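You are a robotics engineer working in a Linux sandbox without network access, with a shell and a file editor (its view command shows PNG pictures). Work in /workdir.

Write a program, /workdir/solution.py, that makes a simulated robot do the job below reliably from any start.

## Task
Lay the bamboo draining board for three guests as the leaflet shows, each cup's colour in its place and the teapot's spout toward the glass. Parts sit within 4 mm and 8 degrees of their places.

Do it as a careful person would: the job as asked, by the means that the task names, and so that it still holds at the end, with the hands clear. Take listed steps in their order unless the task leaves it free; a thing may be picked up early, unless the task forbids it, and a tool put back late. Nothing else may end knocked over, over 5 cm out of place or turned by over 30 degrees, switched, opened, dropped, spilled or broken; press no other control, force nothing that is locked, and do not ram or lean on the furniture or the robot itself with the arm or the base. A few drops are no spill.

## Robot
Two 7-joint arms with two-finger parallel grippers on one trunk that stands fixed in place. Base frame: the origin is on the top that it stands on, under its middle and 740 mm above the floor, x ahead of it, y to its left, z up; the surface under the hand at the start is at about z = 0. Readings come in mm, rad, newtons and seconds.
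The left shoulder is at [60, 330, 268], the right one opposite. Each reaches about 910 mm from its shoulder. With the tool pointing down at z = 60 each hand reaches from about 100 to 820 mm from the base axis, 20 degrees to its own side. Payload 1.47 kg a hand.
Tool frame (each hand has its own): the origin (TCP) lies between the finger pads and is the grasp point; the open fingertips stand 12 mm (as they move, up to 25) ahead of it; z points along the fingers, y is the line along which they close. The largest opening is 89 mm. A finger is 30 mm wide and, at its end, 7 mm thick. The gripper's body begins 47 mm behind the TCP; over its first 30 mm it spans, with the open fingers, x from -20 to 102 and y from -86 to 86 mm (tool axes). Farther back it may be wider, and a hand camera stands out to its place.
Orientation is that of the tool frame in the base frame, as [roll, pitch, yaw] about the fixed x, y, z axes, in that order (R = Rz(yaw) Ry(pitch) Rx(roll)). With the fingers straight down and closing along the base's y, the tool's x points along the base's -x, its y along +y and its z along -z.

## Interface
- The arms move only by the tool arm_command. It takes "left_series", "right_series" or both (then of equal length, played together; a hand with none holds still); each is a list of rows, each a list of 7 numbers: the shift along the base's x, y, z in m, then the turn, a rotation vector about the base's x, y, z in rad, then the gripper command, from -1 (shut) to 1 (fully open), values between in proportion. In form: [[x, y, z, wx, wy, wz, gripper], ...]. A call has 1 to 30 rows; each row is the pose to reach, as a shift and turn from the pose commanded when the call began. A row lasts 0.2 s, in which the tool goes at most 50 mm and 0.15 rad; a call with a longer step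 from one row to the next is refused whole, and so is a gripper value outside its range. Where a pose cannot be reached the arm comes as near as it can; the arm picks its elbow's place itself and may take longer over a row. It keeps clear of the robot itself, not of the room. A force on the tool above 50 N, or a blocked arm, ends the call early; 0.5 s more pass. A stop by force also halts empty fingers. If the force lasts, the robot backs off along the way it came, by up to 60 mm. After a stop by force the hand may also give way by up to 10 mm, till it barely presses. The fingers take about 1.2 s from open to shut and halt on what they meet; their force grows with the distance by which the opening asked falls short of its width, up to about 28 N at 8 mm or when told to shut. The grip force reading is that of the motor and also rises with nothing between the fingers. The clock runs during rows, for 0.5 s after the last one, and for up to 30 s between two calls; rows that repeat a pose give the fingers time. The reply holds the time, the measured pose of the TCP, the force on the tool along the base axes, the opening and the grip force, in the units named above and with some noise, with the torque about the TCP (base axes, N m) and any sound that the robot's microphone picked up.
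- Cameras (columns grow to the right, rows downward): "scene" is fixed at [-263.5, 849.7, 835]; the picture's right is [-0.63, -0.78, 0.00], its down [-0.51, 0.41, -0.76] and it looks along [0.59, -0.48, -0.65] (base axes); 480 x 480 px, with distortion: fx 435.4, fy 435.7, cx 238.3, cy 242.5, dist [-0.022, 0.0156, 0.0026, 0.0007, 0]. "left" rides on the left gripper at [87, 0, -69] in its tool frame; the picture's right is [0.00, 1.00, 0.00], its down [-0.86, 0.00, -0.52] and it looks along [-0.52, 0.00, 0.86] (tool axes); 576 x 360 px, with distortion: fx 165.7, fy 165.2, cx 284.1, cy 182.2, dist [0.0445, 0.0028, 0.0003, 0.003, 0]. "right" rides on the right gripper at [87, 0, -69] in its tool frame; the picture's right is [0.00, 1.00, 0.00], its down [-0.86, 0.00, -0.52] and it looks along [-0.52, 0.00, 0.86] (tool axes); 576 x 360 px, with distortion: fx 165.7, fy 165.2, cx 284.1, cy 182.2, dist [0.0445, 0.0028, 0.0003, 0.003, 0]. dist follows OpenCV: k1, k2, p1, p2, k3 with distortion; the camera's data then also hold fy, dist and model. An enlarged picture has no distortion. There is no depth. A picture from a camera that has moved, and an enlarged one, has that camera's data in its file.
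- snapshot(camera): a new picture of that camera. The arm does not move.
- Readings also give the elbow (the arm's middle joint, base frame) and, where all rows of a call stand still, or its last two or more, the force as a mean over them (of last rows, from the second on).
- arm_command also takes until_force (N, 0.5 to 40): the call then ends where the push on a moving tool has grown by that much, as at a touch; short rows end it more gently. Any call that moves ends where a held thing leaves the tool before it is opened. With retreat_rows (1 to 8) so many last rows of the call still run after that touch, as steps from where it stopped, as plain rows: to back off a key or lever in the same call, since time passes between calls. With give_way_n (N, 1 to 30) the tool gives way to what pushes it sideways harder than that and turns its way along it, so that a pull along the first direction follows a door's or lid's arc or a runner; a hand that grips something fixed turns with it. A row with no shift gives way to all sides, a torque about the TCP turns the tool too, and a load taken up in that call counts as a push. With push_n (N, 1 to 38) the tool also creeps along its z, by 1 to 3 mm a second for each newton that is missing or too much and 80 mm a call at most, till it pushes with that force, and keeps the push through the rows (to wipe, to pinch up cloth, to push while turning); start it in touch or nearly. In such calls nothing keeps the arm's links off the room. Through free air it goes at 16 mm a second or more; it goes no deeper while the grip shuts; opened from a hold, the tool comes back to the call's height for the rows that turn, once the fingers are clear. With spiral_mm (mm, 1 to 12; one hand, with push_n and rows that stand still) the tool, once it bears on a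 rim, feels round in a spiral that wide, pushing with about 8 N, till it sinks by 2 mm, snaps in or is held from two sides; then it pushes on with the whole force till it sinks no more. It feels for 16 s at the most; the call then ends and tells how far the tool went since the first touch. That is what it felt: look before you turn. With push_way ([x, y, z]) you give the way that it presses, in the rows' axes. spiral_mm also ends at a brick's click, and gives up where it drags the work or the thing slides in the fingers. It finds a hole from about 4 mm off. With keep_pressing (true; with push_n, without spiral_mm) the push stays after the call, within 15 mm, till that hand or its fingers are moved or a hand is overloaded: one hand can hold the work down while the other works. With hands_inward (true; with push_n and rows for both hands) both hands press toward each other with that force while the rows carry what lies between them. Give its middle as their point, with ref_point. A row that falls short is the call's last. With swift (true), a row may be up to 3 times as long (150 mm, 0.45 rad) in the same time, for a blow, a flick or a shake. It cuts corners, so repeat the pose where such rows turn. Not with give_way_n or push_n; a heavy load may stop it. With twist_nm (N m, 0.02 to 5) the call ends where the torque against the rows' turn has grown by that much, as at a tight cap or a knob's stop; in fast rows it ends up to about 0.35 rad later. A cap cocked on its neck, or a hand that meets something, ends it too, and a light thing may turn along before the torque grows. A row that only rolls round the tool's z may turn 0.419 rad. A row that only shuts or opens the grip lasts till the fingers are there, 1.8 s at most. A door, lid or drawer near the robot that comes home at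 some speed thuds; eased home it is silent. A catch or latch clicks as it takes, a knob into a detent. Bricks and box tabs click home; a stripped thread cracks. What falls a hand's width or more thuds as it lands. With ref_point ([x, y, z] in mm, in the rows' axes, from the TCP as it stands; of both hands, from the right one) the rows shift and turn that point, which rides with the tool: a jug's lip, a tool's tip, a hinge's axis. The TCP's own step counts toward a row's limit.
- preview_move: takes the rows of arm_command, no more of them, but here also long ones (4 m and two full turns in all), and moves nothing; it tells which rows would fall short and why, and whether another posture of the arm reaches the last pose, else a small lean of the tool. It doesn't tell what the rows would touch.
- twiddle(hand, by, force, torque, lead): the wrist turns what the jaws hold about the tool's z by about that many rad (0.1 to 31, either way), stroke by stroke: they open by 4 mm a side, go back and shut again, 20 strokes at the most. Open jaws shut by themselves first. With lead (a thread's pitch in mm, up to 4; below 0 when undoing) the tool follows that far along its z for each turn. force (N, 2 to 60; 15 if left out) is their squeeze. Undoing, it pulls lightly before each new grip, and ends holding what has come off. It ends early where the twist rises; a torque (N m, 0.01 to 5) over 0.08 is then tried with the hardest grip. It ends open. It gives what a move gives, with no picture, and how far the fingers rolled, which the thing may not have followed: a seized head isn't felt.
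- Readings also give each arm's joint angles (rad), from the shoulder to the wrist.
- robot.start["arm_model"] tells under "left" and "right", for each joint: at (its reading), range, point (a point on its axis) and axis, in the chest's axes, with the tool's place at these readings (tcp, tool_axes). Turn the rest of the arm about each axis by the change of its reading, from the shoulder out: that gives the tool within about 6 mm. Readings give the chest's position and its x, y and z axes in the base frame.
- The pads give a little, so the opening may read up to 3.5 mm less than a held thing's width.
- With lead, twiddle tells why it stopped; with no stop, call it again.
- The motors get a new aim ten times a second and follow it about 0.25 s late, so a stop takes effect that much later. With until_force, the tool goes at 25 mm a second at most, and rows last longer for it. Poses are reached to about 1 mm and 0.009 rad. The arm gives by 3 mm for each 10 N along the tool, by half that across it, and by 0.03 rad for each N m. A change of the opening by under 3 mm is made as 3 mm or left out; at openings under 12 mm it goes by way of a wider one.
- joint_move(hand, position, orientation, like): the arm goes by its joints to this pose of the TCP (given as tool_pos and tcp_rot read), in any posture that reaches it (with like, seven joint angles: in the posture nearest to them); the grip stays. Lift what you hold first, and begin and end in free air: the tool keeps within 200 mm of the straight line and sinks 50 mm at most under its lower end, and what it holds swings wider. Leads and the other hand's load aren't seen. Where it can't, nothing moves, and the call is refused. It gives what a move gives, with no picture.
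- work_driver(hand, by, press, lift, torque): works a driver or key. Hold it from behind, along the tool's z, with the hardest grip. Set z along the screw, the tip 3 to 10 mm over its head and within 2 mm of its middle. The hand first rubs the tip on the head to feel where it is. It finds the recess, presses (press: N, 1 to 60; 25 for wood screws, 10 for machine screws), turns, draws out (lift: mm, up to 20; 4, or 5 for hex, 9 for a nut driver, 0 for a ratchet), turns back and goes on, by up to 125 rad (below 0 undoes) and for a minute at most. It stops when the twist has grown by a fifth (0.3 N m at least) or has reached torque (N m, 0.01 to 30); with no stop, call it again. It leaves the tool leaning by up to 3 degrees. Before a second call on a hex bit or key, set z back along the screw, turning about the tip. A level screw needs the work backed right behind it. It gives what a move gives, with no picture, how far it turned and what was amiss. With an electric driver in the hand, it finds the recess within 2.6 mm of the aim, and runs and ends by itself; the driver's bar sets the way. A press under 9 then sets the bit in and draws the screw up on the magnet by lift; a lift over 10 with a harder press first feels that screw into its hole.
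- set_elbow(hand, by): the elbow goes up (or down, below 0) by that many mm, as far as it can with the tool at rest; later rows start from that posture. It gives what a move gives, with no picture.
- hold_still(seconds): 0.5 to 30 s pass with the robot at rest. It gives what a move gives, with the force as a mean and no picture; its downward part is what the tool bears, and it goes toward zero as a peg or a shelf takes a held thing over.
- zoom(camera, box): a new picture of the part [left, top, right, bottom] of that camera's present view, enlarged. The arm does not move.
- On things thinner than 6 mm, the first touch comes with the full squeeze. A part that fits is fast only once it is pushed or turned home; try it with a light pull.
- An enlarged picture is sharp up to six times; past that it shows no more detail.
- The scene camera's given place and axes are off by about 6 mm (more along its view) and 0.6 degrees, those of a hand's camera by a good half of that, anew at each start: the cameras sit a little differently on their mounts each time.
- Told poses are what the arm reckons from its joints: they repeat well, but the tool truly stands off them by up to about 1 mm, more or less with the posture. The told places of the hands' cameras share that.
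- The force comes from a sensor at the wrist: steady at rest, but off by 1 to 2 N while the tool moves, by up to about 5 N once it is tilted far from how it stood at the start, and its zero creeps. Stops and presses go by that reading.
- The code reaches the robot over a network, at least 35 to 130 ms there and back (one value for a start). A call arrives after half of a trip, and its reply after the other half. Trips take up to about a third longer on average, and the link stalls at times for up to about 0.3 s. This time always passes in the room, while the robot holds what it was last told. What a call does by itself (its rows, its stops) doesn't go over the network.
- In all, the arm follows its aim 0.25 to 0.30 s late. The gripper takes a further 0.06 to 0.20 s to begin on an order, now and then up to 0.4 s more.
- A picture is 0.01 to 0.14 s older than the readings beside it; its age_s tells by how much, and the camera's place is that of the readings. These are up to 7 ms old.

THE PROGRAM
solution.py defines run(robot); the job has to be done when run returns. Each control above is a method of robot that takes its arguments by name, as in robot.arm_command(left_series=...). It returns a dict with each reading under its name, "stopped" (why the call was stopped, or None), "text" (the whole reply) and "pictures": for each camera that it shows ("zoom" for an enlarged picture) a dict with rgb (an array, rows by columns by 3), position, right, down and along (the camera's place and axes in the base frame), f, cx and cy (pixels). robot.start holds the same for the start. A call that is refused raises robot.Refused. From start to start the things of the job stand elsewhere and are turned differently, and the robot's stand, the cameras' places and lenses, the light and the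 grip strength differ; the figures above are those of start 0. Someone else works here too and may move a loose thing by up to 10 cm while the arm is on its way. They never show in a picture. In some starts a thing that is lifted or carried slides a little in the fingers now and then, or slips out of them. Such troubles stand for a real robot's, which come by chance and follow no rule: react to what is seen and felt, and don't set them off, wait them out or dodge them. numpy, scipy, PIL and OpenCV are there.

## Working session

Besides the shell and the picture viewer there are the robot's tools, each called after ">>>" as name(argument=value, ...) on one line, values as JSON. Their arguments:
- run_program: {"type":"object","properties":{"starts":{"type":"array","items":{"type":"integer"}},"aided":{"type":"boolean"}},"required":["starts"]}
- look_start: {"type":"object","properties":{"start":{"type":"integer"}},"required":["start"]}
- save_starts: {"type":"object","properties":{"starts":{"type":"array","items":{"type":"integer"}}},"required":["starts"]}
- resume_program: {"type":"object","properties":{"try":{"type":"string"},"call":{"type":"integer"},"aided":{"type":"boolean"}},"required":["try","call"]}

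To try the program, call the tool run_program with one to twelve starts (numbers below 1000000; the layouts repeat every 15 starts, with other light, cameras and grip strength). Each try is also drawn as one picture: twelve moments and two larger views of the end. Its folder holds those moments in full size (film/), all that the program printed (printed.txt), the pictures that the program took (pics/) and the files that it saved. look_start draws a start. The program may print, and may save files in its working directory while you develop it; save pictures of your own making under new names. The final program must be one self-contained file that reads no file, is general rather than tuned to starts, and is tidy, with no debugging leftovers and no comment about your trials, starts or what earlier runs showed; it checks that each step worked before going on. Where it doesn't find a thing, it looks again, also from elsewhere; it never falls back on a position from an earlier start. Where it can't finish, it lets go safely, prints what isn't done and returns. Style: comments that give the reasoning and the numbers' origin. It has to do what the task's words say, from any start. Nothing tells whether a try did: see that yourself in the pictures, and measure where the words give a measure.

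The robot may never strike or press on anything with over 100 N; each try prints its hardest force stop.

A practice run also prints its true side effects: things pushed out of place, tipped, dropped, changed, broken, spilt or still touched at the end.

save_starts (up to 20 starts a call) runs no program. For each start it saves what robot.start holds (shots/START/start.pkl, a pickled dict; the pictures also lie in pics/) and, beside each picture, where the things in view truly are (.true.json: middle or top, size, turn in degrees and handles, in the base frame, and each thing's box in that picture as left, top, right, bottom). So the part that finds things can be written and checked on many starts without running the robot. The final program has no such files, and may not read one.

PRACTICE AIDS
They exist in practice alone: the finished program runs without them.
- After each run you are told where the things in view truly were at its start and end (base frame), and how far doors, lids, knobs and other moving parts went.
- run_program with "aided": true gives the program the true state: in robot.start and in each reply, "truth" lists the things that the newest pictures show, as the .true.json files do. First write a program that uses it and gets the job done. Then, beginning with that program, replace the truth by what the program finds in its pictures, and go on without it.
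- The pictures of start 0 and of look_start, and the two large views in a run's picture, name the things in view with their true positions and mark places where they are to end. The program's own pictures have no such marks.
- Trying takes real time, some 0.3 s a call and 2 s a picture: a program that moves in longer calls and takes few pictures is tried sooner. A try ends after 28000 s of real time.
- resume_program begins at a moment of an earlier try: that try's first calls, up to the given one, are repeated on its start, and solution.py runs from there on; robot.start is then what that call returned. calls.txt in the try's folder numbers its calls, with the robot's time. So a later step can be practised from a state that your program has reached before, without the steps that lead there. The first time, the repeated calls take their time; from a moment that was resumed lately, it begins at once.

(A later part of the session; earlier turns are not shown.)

```bash
cd /workdir; cat src/40_arm.py src/50_scene.py
```

```text
# ---------------------------------------------------------------------------
# The arms.
# ---------------------------------------------------------------------------

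FULL_OPENING = 88.9
# From robot.start["arm_model"]: the links, and where the wrist's centre lies from the TCP.
UPPER_ARM, FOREARM, WRIST_BACK, WRIST_ASIDE = 297.7, 351.2, 247.0, 76.0
ARM_SPAN = (140.0, 644.0)  # shoulder to wrist: its 134 to 649 mm less a margin
MAX_AZIMUTH = 1.15         # farther round, a raised arm comes near the trunk, the other arm or the wall
MAX_TWIST = 2.9            # the last joint ends at 3.05
LINK_RADIUS = 65.0


class Trouble(Exception):
    """A step did not work.  The job goes on from what is seen next."""


class OutOfReach(Trouble):
    pass


class NoRoom(Trouble):
    pass


def fingertip(opening):
    """How far the fingertips stand ahead of the TCP.

    They swing on 55 mm links: 12 mm when wide open, 25 mm when nearly shut.
    """
    return np.sqrt(55 ** 2 - ((opening - 17) / 2) ** 2) - 29.6


def finger_boxes(opening):
    """Both fingers with their linkage, as boxes in the tool frame (from side views)."""
    inner, tip = opening / 2, fingertip(opening)
    one = [(-15, 15, inner, inner + 7, tip - 12, tip),
           (-15, 15, inner, inner + 15, tip - 42, tip - 12),
           (-13, 13, inner - 2, inner + 22, tip - 56, tip - 42),
           (-10, 10, inner - 8, inner + 36, tip - 68, tip - 54),
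           (-10, 10, inner - 8, 57 + opening / 3, tip - 90, tip - 66)]
    return one + [(x0, x1, -y1, -y0, z0, z1) for x0, x1, y0, y1, z0, z1 in one]


# The gripper's body in two steps, the block on its back, the camera, its bracket and the wrist.
HAND_BOXES = [(-26, 26, -52, 52, -85, -47), (-38, 38, -52, 52, -180, -85), (-57, -33, -17, 17, -127, -85),
              (66, 102, -22, 22, -90, -47), (38, 90, -12, 12, -135, -75), (-48, 48, -48, 48, -300, -180)]


@cache
def hand_points(opening):
    """Points at most 14 mm apart all over the hand, in the tool frame."""
    points = []
    for box in finger_boxes(opening) + HAND_BOXES:
        low, high = np.array(box[::2]), np.array(box[1::2])
        grid = np.array(list(itertools.product(*(np.linspace(a, b, int((b - a) / 14) + 2) for a, b in zip(low, high)))))
        points.append(grid[((grid == low) | (grid == high)).any(axis=1)])
    return np.vstack(points)


def tool_pose(position, heading, lean=0.0):
    """The tool pointing down, its camera looking along heading.

    lean tips it about the line along which the fingers close, so the pads stay
    upright; above 0 it brings the camera's side down.
    """
    return upright(*position, heading) @ pose_of(turn=(0, np.pi - lean, 0))


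class Arm:
    """One arm with its gripper and camera.

    A stance is (radius, azimuth, height, twist, lean) about the arm's own
    column; twist is 0 with the camera on the far side.  With the elbow on top
    each of these is close to one joint's work, so a move by the joints passes
    through blends of the two stances.
    """

    def __init__(self, robot, side):
        self.robot, self.side = robot, side
        self.outward = 1 if side == "left" else -1
        start = robot.start
        self.shoulder = np.array(start["arm_model"][side]["point"][0]) + start["chest position"]
        self.lens = start["pictures"][side]
        self.mount = np.eye(4)
        self.read(start)
        self.aim, self.asked = self.pose, self.opening
        self.camera_on_tool = inverse(self.pose) @ camera_pose(self.lens)

    def read(self, reply):
        self.pose = pose_of(reply[self.side + "_tool_pos"],
                            Rotation.from_euler("xyz", reply[self.side + "_tcp_rot"]).as_rotvec())
        self.opening = reply[self.side + "_grip_width"]
        self.stopped = reply["stopped"]
        self.time, self.reply = reply["time_s"], reply  #D

    @property
    def is_empty(self):
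        """Fingers with nothing between them reach the opening that they are asked for."""
        return self.opening < self.asked + 1 or "left the tool" in (self.stopped or "")

    def stance_of(self, tool):
        x, y = tool[:2, 3] - self.shoulder[:2]
        azimuth = np.arctan2(y, x)
        twist = wrap(np.arctan2(-tool[0, 1], tool[1, 1]) - azimuth - np.pi)
        return np.array([np.hypot(x, y), azimuth, tool[2, 3], twist, np.arctan2(-tool[2, 0], -tool[2, 2])])

    def tool_at(self, stance):
        radius, azimuth, height, twist, lean = stance
        x, y = self.shoulder[:2] + radius * np.array([np.cos(azimuth), np.sin(azimuth)])
        return tool_pose((x, y, height), azimuth + np.pi + twist, lean)

    def stretch(self, x, y):
        """How far a point lies off where this arm works most easily: 400 mm out, and ahead rather than aside."""
        radius, azimuth, *_ = self.stance_of(tool_pose((x, y, 0), 0))
        return abs(radius - 400) + radius * max(0, abs(azimuth) - MAX_AZIMUTH) * 2

    def wrist_at(self, tool):
        behind = apply(tool, (0, 0, -WRIST_BACK))
        home = (self.shoulder - behind) * (1, 1, 0)
        home -= tool[:3, 2] * (home @ tool[:3, 2])
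        return behind + WRIST_ASIDE * home / np.linalg.norm(home)

    def slack(self, tool):
        """How far the wrist is inside its reach at this pose; below 0 if it is outside."""
        span = np.linalg.norm(self.wrist_at(tool) - self.shoulder)
        return min(span - ARM_SPAN[0], ARM_SPAN[1] - span)

    def link_points(self, tool):
        """The elbow and the forearm's middle, for a pose within reach."""
        wrist = self.wrist_at(tool)
        span = np.linalg.norm(wrist - self.shoulder)
        ahead = (wrist - self.shoulder) / span
        outward = (tool[:3, 3] - self.shoulder) * (1, 1, 0)
        over = np.cross(np.cross(outward, UP), ahead)
        along = (span ** 2 + UPPER_ARM ** 2 - FOREARM ** 2) / (2 * span)
        elbow = self.shoulder + along * ahead + np.sqrt(UPPER_ARM ** 2 - along ** 2) * over / np.linalg.norm(over)
        return np.array([elbow, (elbow + wrist) / 2])

    def bend(self, tool):
        """The angle between the forearm and the tool.  Near 0 two joints line up, and the robot may find no way."""
        elbow, middle = self.link_points(tool)
        return np.arccos(np.clip(tool[:3, 2] @ (middle - elbow) / (FOREARM / 2), -1, 1))

    def arrive(self, reply, tool):
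        """Take a move's readings; tells whether it ran to its end."""
        self.read(reply)
        # Poses are reached to about 1 mm; after a stop or a shortfall the robot counts from where it is.
        arrived = self.stopped is None and np.linalg.norm(self.pose[:3, 3] - tool[:3, 3]) < 4
        self.aim = tool if arrived else self.pose
        return arrived

    def swing(self, tool):
        """Go by the joints, to the posture with the elbow on top: rows would let it drift sideways."""
        _, azimuth, _, twist, _ = self.stance_of(tool)
        # The right arm is the left one's mirror image, so its joints count the other way.
        like = [-self.outward * azimuth, 0.0, 0.0, 2.0, 0.0, 1.2, self.outward * twist]
        try:
            reply = self.robot.joint_move(hand=self.side, position=tool[:3, 3].tolist(), like=[float(angle) for angle in like],
                                          orientation=Rotation.from_matrix(tool[:3, :3]).as_euler("xyz").tolist())
        except self.robot.Refused:
            raise OutOfReach(f"the {self.side} arm finds no way") from None
        if not self.arrive(reply, tool):
            raise Trouble(f"the {self.side} arm stopped on its way")

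    def rows(self, tool, step):
        """A straight way to this pose, in rows of at most step (mm) and 0.1 rad."""
        shift = tool[:3, 3] - self.aim[:3, 3]
        turn = Rotation.from_matrix(tool[:3, :3] @ self.aim[:3, :3].T).as_rotvec()
        count = min(30, 1 + int(max(np.linalg.norm(shift) / step, np.linalg.norm(turn) / 0.1)))
        grip = float(np.clip(2 * self.asked / FULL_OPENING - 1, -1, 1))
        return {self.side + "_series": [[*(shift * k / count / 1000).tolist(), *(turn * k / count).tolist(), grip]
                                        for k in range(1, count + 1)]}

    def reaches(self, tool):
        return "every row is in reach" in self.robot.preview_move(**self.rows(tool, 45))["text"]

    def slide(self, tool, step=40.0, **options):
        """Go straight to a pose; tells whether the hand got there."""
        return self.arrive(self.robot.arm_command(**self.rows(tool, step), **options), tool)

    def grip(self, opening):
        self.asked = opening
        if abs(opening - self.opening) > 1:
            self.slide(self.aim)

    def zoom(self, box):
        picture = self.robot.zoom(camera=self.side, box=[int(round(side)) for side in box])["pictures"]["zoom"]
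        return View(picture, self.pose, self.opening, self.mount)

    def look_wide(self, times):
        """The picture's upper two thirds (the hand fills the rest), in parts enlarged so many times."""
        height, width = np.array(self.lens["rgb"].shape[:2]) / times
        return [self.zoom([column * width, row * height, (column + 1) * width, (row + 1) * height])
                for row in range(int(np.ceil(times * 2 / 3))) for column in range(times)]

    def look_at(self, points):
        """A list of one picture, enlarged just enough to hold these points; empty if they are out of sight."""
        local = apply(inverse(self.pose @ self.camera_on_tool @ self.mount), points)
        local = local[local[:, 2] > 10]
        if len(local) == 0:
            return []
        ray = np.clip(local[:, :2] / local[:, 2:], -2, 2)
        ray *= 1 + self.lens["dist"][0] * (ray ** 2).sum(axis=1, keepdims=True)
        pixels = ray * self.lens["f"] + (self.lens["cx"], self.lens["cy"])
        size = np.array(self.lens["rgb"].shape[1::-1], float)
        # The gripper's body fills the lowest sixth of the picture.
        low, high = np.maximum(pixels.min(axis=0), 0), np.minimum(pixels.max(axis=0), size * (1, 5 / 6))
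        if (high - low).min() < 3:
            return []
        half = size / 2 * max(1 / 6, *((high - low) / size))
        middle = np.clip((low + high) / 2, half, size - half)
        return [self.zoom([*(middle - half), *(middle + half)])]


# ---------------------------------------------------------------------------
# What stands where.
# ---------------------------------------------------------------------------

# Support for a pose: bare wood gives up to 0.3, a round thing of another kind
# up to 0.6, and the thing itself from 0.6 in deep shade to nearly 1.
THERE, FOUND, SURE = 0.4, 0.5, 0.8
# A part on its side is told by its silhouette.  Any two straight edges side by side give that
# up to 0.55 in a search, while from close by a glossy one in the hand's shade gives as little as 0.3.
THERE_LYING, FOUND_LYING = 0.25, 0.58


class Thing:
    """A thing with the pose that it was last seen in, kept relative to whatever carries it."""

    def __init__(self, name, shape, pose=None, base=None, seat=None, sink=0.0):
        self.name, self.kind, self.base, self.seat, self.sink = name, shape, base, seat, sink
        self.shape = shape  # its kind, unless it lies on its side
        self.carrier, self.offset = None, pose

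    @property
    def pose(self):
        return self.offset if self.carrier is None else self.carrier.pose @ self.offset

    def put(self, pose, carrier=None):
        self.carrier, self.offset = carrier, pose if carrier is None else inverse(carrier.pose) @ pose

    @property
    def state(self):
        return self.shape, self.carrier, self.offset

    @state.setter
    def state(self, state):
        self.shape, self.carrier, self.offset = state

    def swap(self, other):
        self.state, other.state = other.state, self.state

    @property
    def has_fallen(self):
        return self.shape is not self.kind

    def stand_up(self):
        """Count it as an upright part again, wherever it is."""
        self.shape, self.offset = self.kind, self.offset @ self.shape.stands

    @property
    def goal(self):
        return self.base.pose @ self.seat

    def sits(self, pose):
        """Seats leave 1.2 to 2.5 mm of play and are 5 mm deep or more, so a part on a seat's edge stands high or askew."""
        error = inverse(self.goal) @ self.shape.turned_like(pose, self.goal)
        return (np.hypot(*error[:2, 3]) < 3.5 and -4 < error[2, 3] < 2.5
                and tilt_of(error) < np.radians(3.5) and abs(yaw_of(error)) < np.radians(5))

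    @property
    def is_home(self):
        return self.base is None or (self.carrier is self.base and self.base.is_home and self.sits(self.pose))

    def seen_at(self, pose):
        """In its seat a part stands on the seat's floor, which is known better than a picture tells."""
        if self.base.is_home and not self.has_fallen and self.sits(pose):
            self.put(upright(*pose[:2, 3], self.goal[2, 3], yaw_of(pose)), self.base)
        else:
            self.put(pose)

    @property
    def points(self):
        return apply(self.pose, np.vstack(self.shape.hulls))

    @property
    def surround(self):
        """What a picture of it should hold."""
        return 1.2 * self.points - 0.2 * self.points.mean(axis=0)

    def blocks(self):
        """Its body in the base frame, as rows like those of Shape.body with the yaw added."""
        pose, rows = self.pose, []
        for (x, y, length, width, rounding, top, slant), hull in zip(self.shape.body, self.shape.hulls):
            askew = top / 2 * np.sin(tilt_of(pose))
            rows.append((*apply(pose, (x, y, top / 2))[:2], length, width, rounding + askew,
                         apply(pose, hull)[:, 2].max(), slant, yaw_of(pose)))
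        return rows


def gap(points, blocks):
    """The least distance from these points to the blocks, which are solid down to the table: 100 mm at most, 0 or less inside."""
    def sideways(points, blocks):
        x, y, length, width, rounding, _, slant, yaw = blocks.T
        dx, dy, cos, sin = points[:, :1] - x, points[:, 1:2] - y, np.cos(yaw), np.sin(yaw)
        along, across = dx * cos + dy * sin, dy * cos - dx * sin - slant * points[:, 2:]
        return np.hypot(np.maximum(abs(along) - length, 0), np.maximum(abs(across) - width, 0)) - rounding

    middle = points.mean(axis=0, keepdims=True)
    near = blocks[sideways(middle, blocks)[0] < np.linalg.norm(points - middle, axis=1).max() + 100]
    aside, above = sideways(points, near), points[:, 2:] - near[:, 5]
    return np.where(above > 0, np.hypot(np.maximum(aside, 0), above), aside).min(initial=100.0)


def around(pose, reach):
    x, y = pose[:2, 3]
    return x - reach, x + reach, y - reach, y + reach


class Scene:
    def __init__(self):
        self.stand, self.wall = Thing("stand", STAND, np.eye(4)), Thing("wall", WALL)
        self.board, self.leaflet = Thing("board", BOARD), Thing("leaflet", LEAFLET)
        named = {"board": self.board}
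        for name, shape, base, place, sink in STEPS:
            named[name] = Thing(name, shape, None, named[base], upright(*place), sink)
        self.parts = [named[step[0]] for step in STEPS]
        self.table = self.last_loss = None
        self.begun = False  # until a part has been picked up, all are on the table

    def lay_out(self, board):
        self.board.put(board)
        self.last_loss = board
        y = board[1, 3]
        self.wall.put(upright(0, y + TABLE_HALF))
        self.table = (0, TABLE_FRONT, y - TABLE_HALF + 20, y + TABLE_HALF - 20)

    def known(self, *but):
        return [thing for thing in (self.stand, self.wall, self.board, self.leaflet, *self.parts)
                if thing.offset is not None and thing not in but]

    def blocks(self, *but):
        return np.array([row for thing in self.known(*but) for row in thing.blocks()])

    def lost(self):
        return [part for part in self.parts if part.offset is None]

    def loose(self):
        return [part for part in self.parts if part.offset is not None and part.carrier is None]

    def forget(self, thing):
        """Whatever stood on it is no longer known either."""
        for part in self.parts:
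            if part.carrier is thing:
                self.forget(part)
        self.last_loss = thing.pose
        thing.state = thing.kind, None, None

    def unhidden(self, thing, views):
        """These views, less what other things hide of this one: only what stands higher than its edges can."""
        level = apply(thing.pose, thing.shape.edges[:, :3])[:, 2].min()
        hulls = [apply(other.pose, hull) for other in self.known(thing, self.wall) for hull in other.shape.hulls]
        hulls = [np.maximum(hull, (-np.inf, -np.inf, level)) for hull in hulls if hull[:, 2].max() > level + 1]
        return [view.behind(hulls) for view in views]

    def measure(self, thing, views, reach, freedom):
        """The best pose within reach (mm) of where a thing is thought to be, its support, and how much of it shows."""
        if not views:
            return thing.pose, 0.0, 0.0
        shape, guess = thing.shape, thing.pose
        views = self.unhidden(thing, views)
        best = best_fit(shape, [guess], views, freedom)
        if best[1] < SURE and best[2] > 0:
            guesses = search(shape, views, around(guess, reach), 2, guess[2, 3])
            guesses = [shape.turned_like(pose, guess) for pose in guesses]
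            if freedom is ASKEW:
                guesses += [tipped for pose in (guess, *guesses[:1]) for tipped in tipped_ways(shape, pose, views[0].eye)]
            if isinstance(thing.carrier, Arm) and best[1] < FOUND:
                guesses += swivelled_ways(guess, thing.carrier.pose, shape.width)
            other = best_fit(shape, guesses, views, freedom)
            # A sliver of an outline fits anywhere, so another pose must show enough and be clearly better.
            if other[1] > best[1] + 0.08 and other[2] > min(0.3, best[2]):
                best = other
        log("   measure", dump("measure", views, name=thing.name, guess=guess, result=best, freedom=freedom, held=isinstance(thing.carrier, Arm)), thing.name, "moved", (best[0] - guess)[:3, 3], "tilt", np.degrees(tilt_of(best[0])), "yaw", np.degrees(wrap(yaw_of(best[0]) - yaw_of(guess))), "sup", best[1], "seen", best[2], true_error(thing, best[0]))  #D
        return best

    def guesses(self, kind, views, area, count):
        """(shape, pose, freedom) for where parts of a kind may be: on the table, or on the board and what is laid on it."""
        board, outline = np.array(self.board.blocks()), self.board.points
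        x0, y0 = np.maximum(area[::2], outline[:, :2].min(axis=0))
        x1, y1 = np.minimum(area[1::2], outline[:, :2].max(axis=0))

        def on_table(shape):
            return [pose for pose in search(shape, views, area, count) if gap(pose[None, :3, 3], board) > 0]

        def on_board(shape, levels):
            return [pose for level in levels if self.begun and x0 < x1 and y0 < y1
                    for pose in search(shape, views, (x0, x1, y0, y1), 2, level)]

        # An outline is still found from 3 mm above or below, so levels 6 mm apart miss nothing.
        seats = [part.goal[2, 3] + up for part in self.parts if part.kind is kind and part.base.is_home for up in (0, 6)]
        yield from ((kind, pose, FLAT) for pose in on_table(kind))
        yield from ((kind, pose, ASKEW) for pose in on_board(kind, {6 * round(level / 6) - 1 for level in (29, 35, 41, 47, *seats)}))
        if self.begun and kind in FALLEN:
            shape = FALLEN[kind]
            for pose in on_table(shape) + on_board(shape, (BOARD_TOP, BOARD_TOP + 10)):
                yield shape, refit_lying(shape, pose, showing(shape, pose, views)), ASKEW

    def find(self, things, views, area):
        """Give poses to these lost parts: the best borne out among those that stand clear of all else."""
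        candidates = []
        for kind, count in Counter(thing.kind for thing in things).items():
            # The edges of known parts are accounted for, and could pass for this kind's; but it may stand on some of them.
            bases = [base for part in self.parts if part.kind is kind and part.base.is_home for base in (part.base, part.base.base)]
            hulls = [apply(other.pose, hull) for other in self.known(*bases) if other in self.parts for hull in other.shape.hulls]
            unexplained = [view.behind(hulls) for view in views]
            for shape, pose, freedom in self.guesses(kind, unexplained, area, 3 + 2 * count):
                pose, score, seen = best_fit(shape, [pose], showing(shape, pose, unexplained), freedom)
                if score > (FOUND if shape is kind else FOUND_LYING) and seen > 0.5:
                    # A longer outline is less likely to match by chance, or to match a part of something else.
                    candidates.append((score * np.sqrt(len(shape.edges)), kind, shape, pose))
        log("   candidates", [(round(c[0] / np.sqrt(len(c[2].edges)), 2), c[1] is not c[2], c[3][:3, 3].round().tolist()) for c in candidates] if len(things) < 4 else "")  #D
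        for _, kind, shape, pose in sorted(candidates, key=lambda candidate: -candidate[0]):
            for thing in [thing for thing in things if thing.kind is kind and thing.offset is None][:1]:
                # Its middle, from just above where a seat would hold it, must be free of all else.
                core = np.maximum(np.vstack([shape.hulls[0] * 0.7, (0, 0, 0)]), (-np.inf, -np.inf, thing.sink + 2))
                if gap(apply(pose, core), self.blocks()) > 0:
                    thing.shape = shape
                    thing.put(pose)
        self.sort_by_colour(things, views)
        for thing in things:
            if thing.offset is not None:
                thing.seen_at(thing.pose)
        log("   find", dump("find", views, area=area, names=[thing.name for thing in things], known={thing.name: thing.pose for thing in self.known()}), [(thing.name, None if thing.pose is None else thing.pose[:3, 3].round().tolist()) for thing in things])  #D

    @staticmethod
    def sort_by_colour(things, views):
        """Share out the poses among the cups of each kind so that each gets the one of its colour."""
        for kind in (AROMA_CUP, TASTING_CUP):
            cups = [thing for thing in things if thing.kind is kind]
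            found = [(cup.state, tint_inside(cup.shape, cup.pose, views)) for cup in cups if cup.offset is not None]
            order = min(itertools.permutations(cups, len(found)), key=lambda order: sum(
                np.linalg.norm(tint - TINTS[cup.name.split()[0]]) for cup, (_, tint) in zip(order, found)))
            for cup in cups:
                cup.state = kind, None, None
            for cup, (state, _) in zip(order, found):
                cup.state = state

    def find_leaflet(self, views):
        """It stands beyond the board and faces the robot; its lower edge leads to it."""
        x, y = self.board.pose[:2, 3]
        guesses = search(LEAFLET, views, (x + 110, TABLE_FRONT, y - 300, y + 300), 3, yaws=-np.pi / 2 + np.arange(-0.5, 0.5, 0.02))
        pose, score, _ = best_fit(LEAFLET, guesses, views, FLAT * 7, (30, 20, 12, 8, 5, 3, 2))
        log("   leaflet", pose[:3, 3] if pose is not None else None, score)  #D
        if score > THERE:
            self.leaflet.put(pose)
```

```bash
cd /workdir; cat src/60_planner.py
```

```text
# ---------------------------------------------------------------------------
# Choosing the arm, the grip and the way.
# ---------------------------------------------------------------------------

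OPEN_TO_PICK, OPEN_TO_LEAVE = 14, 10  # wider than the part, both sides together
HOVER = 60.0                          # of the fingertips or a part's foot over their aim, for a first look
RELAY = 2.5                           # the cost of setting a part down on its way
TALL = 200.0                          # the stand, the leaflet and the wall are taller, the parts lower
# (radius, greatest azimuth) by which a way may go: round the leaflet, off the wall, or out from beside the trunk.
DETOURS = (None, (430, np.pi), (330, np.pi), (400, 0.9), (330, 0.4))
LEANS = (0.0, 0.17, -0.17, 0.35, -0.35, 0.52, -0.52)


def grips_for(shape):
    """The tool's poses in a part's frame, each with a cost for being less than the plain one."""
    # The teapot is held by its belly, with the spout toward the camera or away from it.
    angles = [end + off for end in (0, np.pi) for off in (0, 0.4, -0.4)] if shape is TEAPOT else [0.0]
    # A coaster can be held toward one end, as far as the 30 mm pads stay on it.
    shifts = (0, 17, -17, 34, -34) if shape is COASTER else [0]
    for lean, angle, shift in itertools.product(LEANS, angles, shifts):
        # A leaning finger is set so that the part's axis runs slantwise over its pad from near the lower corner.
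        aside = 20 * np.sin(lean)
        height = shape.tips + (15 - abs(aside)) * abs(np.sin(lean))
        grip = tool_pose((shift, 0, height), angle, lean) @ pose_of((-aside, 0, -fingertip(shape.width)))
        yield 6 * abs(lean) + abs(np.sin(angle)) + (shift / 25) ** 2, grip


def slanted_grip(shape):
    """For a part on its side: the tool leans 45 degrees toward its mouth, and as far the other way once it stands.

    The pads' lower corners then lie 19 mm under their middles, and the camera
    comes down to 39 mm under the TCP, so the pads go 38 mm up the part.
    """
    x, _, z = apply(shape.stands, (0, 0, 38))
    return tool_pose((x, 0, max(z, 23)), 0, -np.pi / 4) @ pose_of((0, 0, 12 - fingertip(shape.width)))


def hover_height(shape):
    return shape.height - shape.tips + HOVER


@dataclass
class Plan:
    cost: float
    arm: Arm = None
    pick: np.ndarray = None  # the tool's pose on the part
    spot: np.ndarray = None  # where on the table the part goes first; None if it goes straight to its place or onto its foot


class Planner:
    def __init__(self, scene, arms):
        self.scene, self.arms = scene, arms
        self.refused = []  # (arm, tool pose) that the robot turned out not to reach

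    def link_room(self, arm, tool):
        """The robot keeps its links off itself but not off the wall or the leaflet."""
        tall = [row for thing in (self.scene.wall, self.scene.leaflet) if thing.offset is not None for row in thing.blocks()]
        return gap(arm.link_points(tool), np.array(tall)) - LINK_RADIUS

    def berth(self, arm, points):
        """How far these points of a hand lie beyond where the robot may refuse to go, for fear of meeting itself.

        Its previews keep up to 80 mm off a column's axis, and 135 mm off the other arm's from the shoulder up.
        """
        return min((np.hypot(*(points[:, :2] - other.shoulder[:2]).T)
                    - np.where((other is not arm) & (points[:, 2] > 200), 135, 80)).min() for other in self.arms)

    def strain(self, arm, tool, rise, opening, blocks):
        """How awkward it is to come down to this pose from so far above it; infinite if it can't be done."""
        slack = min(arm.slack(tool), arm.slack(raised(tool, rise)))
        twist = abs(arm.stance_of(tool)[3])
        if slack < 0 or twist > MAX_TWIST or any(
                other is arm and apart(pose, tool) < 12 and np.abs(pose - tool)[:3, :3].max() < 0.3
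                for other, pose in self.refused):
            return np.inf
        points = apply(tool, hand_points(round(opening)))
        # What is lower than the fingertips is what the part stands on.
        room = min(gap(points, blocks[blocks[:, 5] > points[:, 2].min() - 0.5]), self.link_room(arm, tool),
                   gap(arm.wrist_at(tool)[None], blocks[blocks[:, 5] < TALL]) - LINK_RADIUS)
        berth = min(self.berth(arm, points), self.berth(arm, points + rise * UP))
        if room < 3 or berth < -20 or points[:, 2].min() < 1:
            return np.inf
        bend = min(arm.bend(tool), arm.bend(raised(tool, rise)))
        return ((max(0, 15 - room) / 10) ** 2 + (max(0, 40 - slack) / 30) ** 2 + (max(0, 10 - berth) / 8) ** 2
                + (max(0, 0.5 - bend) / 0.25) ** 2 + 0.05 * twist ** 2)

    def best_turn(self, arm, thing, pose, grip, rise, opening):
        """The strain and the tool's pose for the best of the ways round in which the part is the same."""
        blocks = self.scene.blocks(thing)
        tools = [pose @ upright(0, 0, 0, turn) @ grip for turn in np.arange(0, 6.28, thing.shape.period or np.pi / 12)]
        return min(((self.strain(arm, tool, rise, opening, blocks), tool) for tool in tools), key=lambda pair: pair[0])

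    def best_place(self, arm, thing, goal, grip):
        return self.best_turn(arm, thing, goal, grip, thing.sink + HOVER, thing.shape.width + OPEN_TO_LEAVE)

    def picks(self, thing, pose):
        """All workable (cost, arm, grip, tool) for the part at this pose, the best first."""
        shape = thing.shape
        options = [(cost + strain, arm, grip, tool) for arm in self.arms for cost, grip in grips_for(shape)
                   for strain, tool in [self.best_turn(arm, thing, pose, grip, hover_height(shape), shape.width + OPEN_TO_PICK)]]
        return sorted((option for option in options if option[0] < np.inf), key=lambda option: option[0])

    def best_move(self, thing, picks, goal):
        best = Plan(np.inf)
        for cost, arm, grip, tool in picks:
            if cost >= best.cost:
                break
            cost += self.best_place(arm, thing, goal, grip)[0]
            if cost < best.cost:
                best = Plan(cost, arm, tool)
        return best

    def free_spots(self, thing, arms):
        """Open places on the table, those first that are handy for these arms and not far from the part."""
        _, front, y0, y1 = self.scene.table
        blocks, spots = self.scene.blocks(thing), []
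        for x, y in itertools.product(np.arange(110, front - 150, 30), np.arange(y0 + 80, y1 - 80, 30)):
            room = gap(np.array([(x, y, 0)]), blocks) - thing.shape.radius
            if room > 25:
                stretch = max(80, *(arm.stretch(x, y) for arm in arms))
                spots.append((stretch + 4 * max(0, 45 - room) + 0.1 * apart(thing.pose, upright(x, y)), x, y))
        chosen = []
        for _, x, y in sorted(spots):
            if all(apart(spot, upright(x, y)) > 80 for spot in chosen):
                chosen.append(upright(x, y))
        turns = np.arange(0, thing.shape.period, np.pi / 3) if thing.shape.period else [0.0]
        return [spot @ upright(0, 0, 0, turn) for spot in chosen[:4] for turn in turns]

    def plan_for(self, thing):
        """Straight to its place if that is easy, else by way of the table, to change the grip or the hand."""
        picks = self.picks(thing, levelled(thing.pose))
        best = self.best_move(thing, picks, thing.goal)
        if picks and best.cost > 4:
            for spot in self.free_spots(thing, [picks[0][1]]) + self.free_spots(thing, self.arms):
                first = self.best_move(thing, picks, spot)
                # A poor grip counts only half for a part that is merely set down on the table.
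                cost = first.cost / 2 + RELAY
                if cost < best.cost:
                    cost += self.best_move(thing, self.picks(thing, spot), thing.goal).cost
                    if cost < best.cost:
                        best = Plan(cost, first.arm, first.pick, spot)
        return best

    def plan_upright(self, thing):
        """Stand a fallen part up where it lies, or first carry it to where there is room for that."""
        shape, blocks = thing.shape, self.scene.blocks(thing)

        def from_here(pose):
            tool = pose @ slanted_grip(shape)
            return min((Plan(self.strain(arm, tool, hover_height(shape), shape.width + OPEN_TO_PICK, blocks), arm, tool)
                        for arm in self.arms), key=lambda plan: plan.cost)

        best, picks = from_here(levelled(thing.pose)), self.picks(thing, levelled(thing.pose))
        for spot in self.free_spots(thing, [picks[0][1]]) if picks and best.cost > RELAY else []:
            first = self.best_move(thing, picks, spot)
            cost = first.cost + RELAY + from_here(spot).cost
            if cost < best.cost:
                best = Plan(cost, first.arm, first.pick, spot)
        return best

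    def plan(self, thing):
        """The coasters are all alike, so the loose one that is easiest to move takes this one's part."""
        twins = [part for part in self.scene.parts if part is thing or (
            part.shape is thing.shape is COASTER and part.offset is not None and not part.is_home)]
        plans = []
        for twin in twins:
            thing.swap(twin)
            plans.append((self.plan_upright(thing) if thing.has_fallen else self.plan_for(thing), twin))
            thing.swap(twin)
        best, twin = min(plans, key=lambda pair: pair[0].cost)
        if best.cost == np.inf:
            raise NoRoom(f"no hand has room to move the {thing.name}")
        thing.swap(twin)
        return best

    def plan_aside(self, thing):
        """To some open place on the table."""
        picks = self.picks(thing, levelled(thing.pose))
        for spot in self.free_spots(thing, [picks[0][1]]) if picks else []:
            best = self.best_move(thing, picks, spot)
            if best.arm is not None and apart(spot, thing.pose) > 80:
                return Plan(best.cost, best.arm, best.pick, spot)
        raise NoRoom(f"no hand has room to move the {thing.name} aside")

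    def way(self, arm, goal, detours):
        """Stances that lead to a pose over everything, and no higher than needed: a part that slips falls less far.

        The first is straight over the hand and the last straight over the goal.
        """
        held = [thing for thing in self.scene.parts if thing.carrier is arm]
        # Someone may have moved a loose part by up to 100 mm, and a lost one may be anywhere, even on the board.
        unsure = [drum(part.shape.radius + 100, part.points[:, 2].max(), *part.pose[:2, 3]) for part in self.scene.loose()]
        unsure += [drum(2000, BOARD_TOP + part.shape.height) for part in self.scene.lost()]
        blocks = np.vstack([self.scene.blocks(*held), *((*block, 0) for block in unsure)])
        points = np.vstack([hand_points(round(arm.opening)),
                            *(apply(thing.offset, np.vstack(thing.shape.hulls)) for thing in held)])

        tall = blocks[:, 5] > TALL

        def tall_room(tool):
            """Off what can't be passed over; the robot's berth has a margin of its own, and gets 20 mm's credit."""
            hand = apply(tool, points)
            return min(gap(hand, blocks[tall]), self.berth(arm, hand) + 20)

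        if gap(apply(goal, points), blocks[tall]) < 1:
            raise OutOfReach(f"no room there for the {arm.side} hand")
        tight = [(tool, tall_room(tool)) for tool in (arm.aim, goal)]

        def is_clear(tool, room):
            # Where a way begins or ends close to something tall, the room need only grow from there.
            needed = min(room, *(least - 1 + apart(tool, end) / 8 for end, least in tight))
            return (arm.slack(tool) >= -3 and gap(apply(tool, points), blocks[~tall]) >= room
                    and tall_room(tool) >= needed and self.link_room(arm, tool) >= 2)

        def clear(a, b, room):
            change = np.abs(b - a)
            count = 2 + int((change[0] + a[0] * change[1] + change[2] + 100 * change[3] + 300 * change[4]) / 20)
            return all(is_clear(arm.tool_at(stance), room) for stance in np.linspace(a, b, count))

        ends = np.array([arm.stance_of(arm.aim), arm.stance_of(goal)])
        # A detour has to save 90 mm of height.
        options = sorted(itertools.product(np.arange(ends[:, 2].min(), 460, 15), detours),
                         key=lambda option: option[0] + 90 * bool(option[1]))
        for room, (height, detour) in itertools.product((20, 10, 2), options):
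            stances = list(np.maximum(ends, (-np.inf, -np.inf, height, -np.inf, -np.inf)))
            if detour:
                radius, azimuth = detour
                stances[1:1] = [np.array([radius, np.clip(end[1], -azimuth, azimuth), *end[2:]]) for end in stances]
            if all(clear(a, b, room) for a, b in zip(stances, stances[1:])):
                return stances
        raise OutOfReach(f"no clear way for the {arm.side} hand")
```

```bash
cd /workdir; cat src/70_job.py
```

```text
# ---------------------------------------------------------------------------
# The job.
# ---------------------------------------------------------------------------

TOUCH = 5.0         # N; the force reading is off by up to 2 N while the tool moves
SQUEEZE = 5.0       # mm, for about 17 N; fingers told to shut would snap at a part as it slips, and throw it over
FULL_SQUEEZE = 9.0  # for the coasters, which can't fall over, but swivel when they are held off their middle
SURVEY_HEIGHT = 300  # of the TCP, which keeps the fingertips over the leaflet's 265 mm
PARK_HEIGHT = 450    # over the other hand's camera, and so out of its pictures
TRIES = 18           # for one part; every fifth goes to a fresh look at everything
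# Twists at which the camera's 120 degrees add up to a circle.  From one place a round thing
# passes for a smaller one nearer by, so a search has to see everything from two.
ALL_ROUND = (-2.1, 0.0, 2.1)
TWICE_ROUND = (-2.6, -1.56, -0.52, 0.52, 1.56, 2.6)


class Job:
    def __init__(self, robot):
        self.arms = [Arm(robot, side) for side in ("left", "right")]
        self.scene = Scene()
        self.planner = Planner(self.scene, self.arms)
        self.parked = set()

    # Moving about.

    def follow(self, arm, stances):
        rise = stances[0][2] - arm.aim[2, 3]
        if rise > 1 and not arm.slide(raised(arm.aim, rise)):
            raise Trouble(f"the {arm.side} hand could not rise")
        for a, b in zip(stances, stances[1:]):
            # The joints bow a way by about 12 mm in 160, which is within the room left for it.
            # A leaning tool strays from the blend as it twists or tips, so it goes in shorter pieces too.
            radius, _, height, twist, lean = abs(b - a)
            pieces = 1 + int(max(np.hypot(radius, height) / 160, lean / 0.55, twist * max(abs(a[4]), abs(b[4])) / 0.8))
            for stance in np.linspace(a, b, pieces + 1)[1:]:
                arm.swing(arm.tool_at(stance))

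    def travel(self, arm, goal):
        """Straight up, across by the joints, and straight down to the goal."""
        stances = self.planner.way(arm, goal, DETOURS)
        log("  travel", arm.side, np.array(stances))  #D
        self.parked.discard(arm)
        try:
            self.follow(arm, stances)
        except OutOfReach:
            # The robot knows its own body better; the widest detour keeps farthest from it.
            self.follow(arm, self.planner.way(arm, goal, DETOURS[-1:]))
        if not arm.slide(goal):
            raise OutOfReach(f"the {arm.side} hand could not come down")

    def park(self, arm):
        """High up and out to its own side, as far as the wall lets it."""
        if arm not in self.parked:
            sideways = self.scene.wall.pose[1, 3] - 150 - arm.shoulder[1]
            goal = arm.tool_at((330, min(0.9 * arm.outward, np.arcsin(np.clip(sideways / 330, -0.3, 1))), PARK_HEIGHT, 0, 0))
            try:
                self.travel(arm, goal)
            except OutOfReach:
                # High over everything, the robot can be left to find its own way round its body.
                arm.slide(raised(arm.aim, PARK_HEIGHT - arm.aim[2, 3]))
                arm.swing(goal)
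            self.parked.add(arm)

    def use(self, arm):
        for other in self.arms:
            if other is not arm:
                self.park(other)

    def look_from(self, arm, x, y, height, look, twists=ALL_ROUND):
        """The pictures that look() takes as the wrist turns, from over this point or as near to it as is easy."""
        self.use(arm)
        radius, azimuth, *_ = arm.stance_of(tool_pose((x, y, height), 0))
        azimuth, views = np.clip(azimuth, -MAX_AZIMUTH, MAX_AZIMUTH), []
        for twist in sorted(twists, reverse=bool(arm.stance_of(arm.aim)[3] > 0)):
            # Near the other arm the robot may refuse; a look from farther back then has to do.
            for limit in (560, 460, 360):
                try:
                    self.travel(arm, arm.tool_at((np.clip(radius, 330, limit), azimuth, height, twist, 0)))
                except OutOfReach:
                    continue
                views += look()
                break
        return views

    def handiest(self, x, y):
        return min(self.arms, key=lambda arm: arm.stretch(x, y))

    # Finding things.

    def look_at_board(self, arm, count):
        """In so many pictures side by side."""
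        cuts = np.linspace(-175, 175, count + 1)
        return [view for left, right in zip(cuts, cuts[1:]) for view in arm.look_at(
            apply(self.scene.board.pose, corners((left - 10, right + 10, -110, 110, BOARD_TOP, 100))))]

    def find_board(self):
        """Nothing is known yet, so the hands stay high, each in front of its own shoulder."""
        for arm in self.arms:
            arm.slide(raised(arm.aim, max(0, SURVEY_HEIGHT + 30 - arm.aim[2, 3])))
        views = []
        for twist, azimuth in ((0, -0.4), (2, -0.3), (-2, -0.3)):
            # The hand that is farther over on the other's side makes room first.
            for arm in sorted(self.arms, key=lambda arm: arm.outward * arm.aim[1, 3]):
                arm.swing(arm.tool_at((420, azimuth * arm.outward, SURVEY_HEIGHT + 30, twist, 0)))
                views += arm.look_wide(2)
            guesses = search(BOARD, views, (100, 650, -650, 650), 3)
            # The cameras' mounts are not measured yet, so pictures disagree by some millimetres.
            pose, score, _ = best_fit(BOARD, guesses, views, FLAT * 7, (12, 8, 5, 3, 2))
            log("board", pose[:3, 3], score)  #D
            if score > THERE:
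                self.scene.lay_out(pose)
                return
        raise Trouble("the board is not to be seen")

    def survey(self):
        """Each hand looks all round from two stations on its side, and measures its mount on the board."""
        scene, views = self.scene, []
        for arm in self.arms:
            x, y = scene.board.pose[:2, 3]
            high = [view for aside in (430, 150)
                    for view in self.look_from(arm, 350, y + arm.outward * aside, SURVEY_HEIGHT, lambda: arm.look_wide(3))]
            low = self.look_from(arm, x, y, 180, lambda: self.look_at_board(arm, 2))
            arm.mount, pose = fit_mount(BOARD, scene.board.pose, high + low)
            score, _ = support(BOARD, pose, low)
            log("mount", arm.mount[:3, 3], Rotation.from_matrix(arm.mount[:3, :3]).as_rotvec() * 1000, pose[:3, 3], np.degrees(yaw_of(pose)), score)  #D
            if score < FOUND:
                raise Trouble("the board is not where it was first seen")
            scene.board.put(pose)
            views += high
        scene.find_leaflet(views)
        scene.find(scene.parts, views, scene.table)

    def look_for_lost(self, x, y, reach):
        """Look all round from over a point for whatever is missing."""
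        lost = self.scene.lost()
        if lost:
            arm = self.handiest(x, y)
            views = self.look_from(arm, x, y, SURVEY_HEIGHT, lambda: arm.look_wide(3), TWICE_ROUND)
            x0, x1, y0, y1 = self.scene.table
            self.scene.find(lost, views, (max(x0, x - reach), min(x1, x + reach), max(y0, y - reach), min(y1, y + reach)))

    def look_everywhere(self):
        """A part on its side is recognised only from within some 250 mm, so the stations stand close together."""
        y = self.scene.board.pose[1, 3]
        stations = [upright(x, y + aside) for x in (220, 460) for aside in (-450, -150, 150, 450)]
        for station in sorted(stations, key=lambda station: apart(station, self.scene.last_loss)):
            self.look_for_lost(*station[:2, 3], 450)

    def check_board(self, views):
        """Measure the board afresh: a hand's errors then drop out of its aim."""
        scene = self.scene
        pose, score, seen = scene.measure(scene.board, views, 130, UPRIGHT)
        # From low down, the parts on it may leave too little in sight to tell anything.
        if seen > 0.25:
            if score < FOUND:
                raise Trouble("the board is not to be seen")
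            scene.board.put(pose)

    def check_board_round(self, arm, place, reach):
        self.check_board(arm.look_at(corners((*around(place, reach), BOARD_TOP, BOARD_TOP))))

    def check_neighbours(self, arm, place, thing):
        """Someone may have moved a thing by up to 100 mm, and the hand needs some 90 mm round it."""
        scene = self.scene
        views = arm.look_at(corners((*around(place, 170), 0, 50)))
        for other in (scene.board, *scene.loose()):
            if other is not thing and gap(place[None, :3, 3] * (1, 1, 0), np.array(other.blocks())) < 100:
                last = other.state
                _, score, seen = scene.measure(other, views, 6, FLAT)
                # If it turns up nowhere else, it may just be in shade, and its place is still kept clear of.
                if score < THERE and seen > 0.5 and not self.look_nearby(other, views):
                    other.state = last

    def look_nearby(self, thing, views):
        """Search these pictures for a thing that is not where it was; tells whether it turned up."""
        scene, last = self.scene, thing.pose
        if thing is scene.board:
            pose, score, seen = scene.measure(thing, views, 130, FLAT)
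            thing.put(pose)
            return score > FOUND and seen > 0.3
        scene.forget(thing)
        scene.find([thing], views, around(last, 140))
        return thing.offset is not None

    def measure_close(self, arm, thing, freedom):
        return self.scene.measure(thing, arm.look_at(thing.surround), 12, freedom)

    def sight(self, arm, thing, freedom):
        """Measure a part from close by.  If it is gone, look for it, and have the step begun again."""
        pose, score, seen = self.measure_close(arm, thing, freedom)
        if score > (THERE_LYING if thing.has_fallen else THERE) and seen > 0.25:
            return thing.seen_at(pose)
        x, y = thing.pose[:2, 3]
        if not self.look_nearby(thing, arm.look_wide(2)):
            self.look_for_lost(x, y, 250)
        raise Trouble(f"the {thing.name} is not where it was")

    def inspect(self):
        """Measure everything on the board from all round, and check the cups' colours."""
        scene = self.scene
        x, y = scene.board.pose[:2, 3]
        arm = self.handiest(x, y)
        views = self.look_from(arm, x, y, 220, lambda: self.look_at_board(arm, 3))
        self.check_board(views)
        for part in scene.parts:
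            if part.carrier is not None:
                # Little shows of a part that bears another; how that one stands tells the rest.
                freedom = FLAT if any(other.carrier is part for other in scene.parts) else ASKEW
                pose, score, seen = scene.measure(part, views, 6, freedom)
                if seen > 0.7 and not (score > THERE and part.sits(pose)):
                    # Nothing that was laid is touched again without a closer look.
                    x, y = part.pose[:2, 3]
                    arm = self.handiest(x, y)
                    close = self.look_from(arm, x, y, 170, lambda: arm.look_at(part.surround))
                    pose, score, seen = scene.measure(part, close, 12, freedom)
                if seen > 0.7 and score > THERE:
                    part.seen_at(pose)
                elif seen > 0.7:
                    scene.forget(part)
                log("  inspect", part.name, None if part.offset is None else (inverse(part.goal) @ part.pose)[:3, 3], part.is_home)  #D
        scene.sort_by_colour([part for part in scene.parts if part.carrier is not None], views)

    # Handling a part.

    def approach(self, arm, tool, rise):
        """Go to so far over a pose; one that the arm turns out not to reach is not planned again."""
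        try:
            self.travel(arm, raised(tool, rise))
            if not arm.reaches(tool):
                raise OutOfReach(f"the {arm.side} hand does not reach down there")
        except OutOfReach:
            self.planner.refused.append((arm, tool))
            raise

    def lower(self, arm, tool):
        """Come down feeling for a touch; what is met on the way is left again at once."""
        if not arm.slide(tool, 5, until_force=TOUCH):
            log("  stopped", arm.stopped, (arm.pose - tool)[:3, 3])  #D
            arm.slide(raised(arm.aim, 20))
            raise Trouble(f"the {arm.side} hand met something")

    def pick(self, thing, plan):
        arm, shape, planned = plan.arm, thing.shape, levelled(thing.pose)
        grip, opening = inverse(planned) @ plan.pick, shape.width + OPEN_TO_PICK
        on_table = planned[2, 3] < 3 and tilt_of(thing.pose) < 0.03
        self.use(arm)
        # The fingers narrow before they set out and widen only over the part.
        arm.grip(min(arm.asked, opening))
        self.approach(arm, plan.pick, hover_height(shape))
        arm.grip(opening)
        self.check_neighbours(arm, planned, thing)
        # Look from the hover, from just over the part, and with the fingers round it.
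        for rise, freedom in ((shape.height - shape.tips + 10, FLAT), (0, UPRIGHT)):
            self.sight(arm, thing, freedom if on_table else ASKEW)
            if thing.is_home:
                raise Trouble(f"the {thing.name} is in its place after all")
            tool = shape.turned_like(levelled(thing.pose), planned) @ grip
            if apart(tool, plan.pick) > 10 or self.planner.strain(arm, tool, 0, opening, self.scene.blocks(thing)) == np.inf:
                raise Trouble(f"things have moved round the {thing.name}")
            self.lower(arm, raised(tool, rise))
        self.sight(arm, thing, UPRIGHT if on_table else ASKEW)
        arm.grip(shape.width - (FULL_SQUEEZE if shape is COASTER else SQUEEZE))
        log("  gripped", arm.opening, "offset", (inverse(arm.pose) @ thing.pose)[:3, 3])  #D
        if arm.is_empty or arm.opening > shape.width + 2.5:
            arm.grip(opening)
            raise Trouble(f"the fingers did not close on the {thing.name} as they should")
        thing.put(thing.pose, arm)
        self.scene.begun = True
        self.check_hold(thing)
        arm.slide(raised(arm.aim, 20), 7)
        self.check_hold(thing)

    def check_hold(self, thing):
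        """Measure how a part sits in the fingers, where it may have slid."""
        arm = thing.carrier
        if arm.is_empty:
            raise Trouble(f"the {thing.name} has slipped")
        # In the slanted grip the rim is seen edge-on, which tells nothing sure.
        if abs(thing.offset[2, 2]) > 0.8:
            pose, score, _ = self.measure_close(arm, thing, ASKEW)
            log("  hold", arm.opening, (inverse(arm.pose) @ pose)[:3, 3])  #D
            if score > THERE:
                thing.put(pose, arm)

    def goal_seen(self, thing, spot, reach):
        """Where the held part is to go, by a fresh look."""
        if spot is not None:
            return spot
        arm, base = thing.carrier, thing.base
        self.check_board_round(arm, thing.goal, reach)
        if base is not self.scene.board:
            pose, score, seen = self.scene.measure(base, arm.look_at(base.points), 3, FLAT)
            if seen > 0.5 and score < THERE:
                self.scene.forget(base)
                raise Trouble(f"the {base.name} is not where it was")
            if seen > 0.5 and score > 0.65:
                base.put(pose, base.carrier)
        return thing.goal

    def carry(self, thing, spot, sink):
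        """Bring the held part over its goal, and once more if the goal has moved or the part has swivelled meanwhile."""
        arm, goal = thing.carrier, thing.goal if spot is None else spot
        for _ in range(4):
            strain, tool = self.planner.best_place(arm, thing, goal, inverse(thing.offset))
            if strain == np.inf:
                break
            try:
                self.approach(arm, tool, sink + HOVER)
            except OutOfReach:
                continue
            finally:
                self.check_hold(thing)
            planned, goal = goal, self.goal_seen(thing, spot, 150)
            self.check_neighbours(arm, goal, thing)
            if apart(planned, goal) < 10 and tilt_of(thing.pose) < 0.2:
                return goal
        raise NoRoom(f"the {arm.side} hand has no room to set the {thing.name} down")

    def place(self, thing, spot):
        """Set the held part into its seat, or down on this spot of the table."""
        arm, sink = thing.carrier, thing.sink if spot is None else 0
        goal = self.carry(thing, spot, sink)

        def aim(rise):
            return raised(thing.shape.turned_like(goal, thing.pose) @ inverse(thing.offset), rise)

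        self.lower(arm, aim(sink + 5))
        for attempt in range(4):
            self.check_hold(thing)
            goal = self.goal_seen(thing, spot, 110)
            arm.slide(aim(sink + 2))
            log("  over", (inverse(goal) @ thing.pose)[:3, 3], "tool err", (arm.pose - arm.aim)[:3, 3])  #D
            arm.slide(aim(-8), 2, until_force=TOUCH - 1)
            log("  down", (inverse(goal) @ thing.pose)[:3, 3], bool(arm.stopped))  #D
            if attempt > 0 and thing.pose[2, 3] - goal[2, 3] > 3:
                # Twice on the seat's edge: the aim is off by more than the play, so feel round for the seat.
                arm.slide(arm.aim, push_n=6, spiral_mm=4, push_way=[0, 0, -1])
                log("  spiral", (inverse(goal) @ thing.pose)[:3, 3], arm.reply["text"][:500])  #D
            if thing.pose[2, 3] - goal[2, 3] < 3 or attempt == 3:
                break
            arm.slide(raised(arm.aim, 5))
        self.let_go(thing, goal, spot is None)

    def let_go(self, thing, goal, on_base):
        arm, shape = thing.carrier, thing.shape
        pose = shape.turned_like(thing.pose, goal)
        arm.grip(shape.width + OPEN_TO_LEAVE)
        thing.put(pose if on_base else upright(*pose[:2, 3], goal[2, 3], yaw_of(pose)), thing.base if on_base else None)
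        # Slowly, in case the part clings to a pad.
        arm.slide(raised(arm.aim, shape.height - shape.tips + 15), 12)
        if on_base:
            self.check_board_round(arm, goal, 110)
            self.sight(arm, thing, ASKEW)
        log("  left", (inverse(thing.goal if on_base else goal) @ thing.pose)[:3, 3], "home", thing.is_home)  #D

    def let_down(self, thing, spots):
        """With the hand leaning as it is, lower a part that may hang anyhow till the table bears it."""
        arm = thing.carrier
        for spot in spots:
            radius, azimuth, *_ = arm.stance_of(tool_pose(spot[:3, 3], 0))
            try:
                self.travel(arm, arm.tool_at((radius, azimuth, 150, 0, arm.stance_of(arm.aim)[4])))
                break
            except OutOfReach:
                continue
        # Twice a touch is enough to swivel it level again.
        arm.slide(raised(arm.aim, -arm.aim[2, 3]), 5, until_force=2 * TOUCH)

    def free_hand(self, thing):
        """Set a held part down anywhere on the table, or find where it fell."""
        arm = thing.carrier
        spots = self.planner.free_spots(thing, [arm])
        for spot in spots if not arm.is_empty else []:
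            try:
                return self.place(thing, spot)
            except NoRoom:
                continue
            except Trouble as trouble:
                log("TROUBLE (free_hand)", trouble)  #D
                break
        if not arm.is_empty:
            self.let_down(thing, spots)
        # Even a part that has slipped may have landed between the fingertips.
        arm.grip(thing.shape.width + OPEN_TO_LEAVE)
        x, y = thing.pose[:2, 3]
        self.scene.forget(thing)
        self.look_for_lost(x, y, 300)
        if any(part.carrier is not None for part in self.scene.parts):
            self.inspect()

    def move(self, thing, plan):
        log(thing.name, "plan", plan.cost, plan.arm.side, plan.arm.stance_of(plan.pick), None if plan.spot is None else plan.spot[:2, 3])  #D
        try:
            self.pick(thing, plan)
            if thing.has_fallen and plan.spot is None:
                thing.stand_up()
                self.free_hand(thing)
            else:
                self.place(thing, plan.spot)
        except Trouble as trouble:
            log("TROUBLE (move)", trouble)  #D
            if thing.carrier is plan.arm:
                self.free_hand(thing)
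            raise

    def take_stock(self):
        """When a step keeps failing, something is not where it is thought to be: look at everything afresh."""
        for arm in self.arms:
            self.park(arm)
        self.inspect()
        for part in self.scene.loose():
            self.scene.forget(part)
        self.look_for_lost(*self.scene.board.pose[:2, 3], 450)
        self.look_everywhere()

    def advance(self, thing):
        """Do the one thing that brings this part nearer to its place."""
        scene, planner = self.scene, self.planner
        # Parts that are up on the board or on another, but not in their places; the uppermost first.
        strays = [part for part in reversed(scene.parts)
                  if part is not thing and part.offset is not None and part.pose[2, 3] > 10 and not part.is_home]
        if thing.offset is None:
            self.look_everywhere()
        elif strays:
            self.move(strays[0], planner.plan_aside(strays[0]))
        else:
            try:
                plan = planner.plan(thing)
            except NoRoom:
                others = [part for part in scene.loose() if part is not thing and apart(part.pose, thing.pose) < 150]
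                if not others:
                    raise
                thing = min(others, key=lambda part: apart(part.pose, thing.pose))
                plan = planner.plan_aside(thing)
            self.move(thing, plan)

    def lay_parts(self):
        """Work on the first part that is not in its place; after any trouble, go on from what is then seen."""
        tries = dict.fromkeys(self.scene.parts, 0)
        while waiting := [part for part in self.scene.parts if not part.is_home]:
            thing = waiting[0]
            tries[thing] += 5 if thing.offset is None else 1
            if tries[thing] > TRIES:
                raise Trouble(f"giving up on the {thing.name}")
            try:
                if tries[thing] % 5 == 0:
                    self.take_stock()
                else:
                    self.advance(thing)
            except Trouble as trouble:
                print(trouble)
                log("TROUBLE", trouble)  #D

    def work(self):
        self.find_board()
        self.survey()
        self.look_everywhere()
        for _ in range(3):
            self.lay_parts()
            self.inspect()
            if all(part.is_home for part in self.scene.parts):
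                break

    def retire(self):
        for arm in self.arms:
            try:
                self.park(arm)
            except Trouble as trouble:
                print(trouble)


def run(robot):
    job = Job(robot)
    try:
        job.work()
    except Trouble as trouble:
        print(trouble)
    if job.scene.table is not None:
        job.retire()
    undone = [part.name for part in job.scene.parts if not part.is_home]
    print("Not done: " + ", ".join(undone) if undone else "The board is laid.")
```

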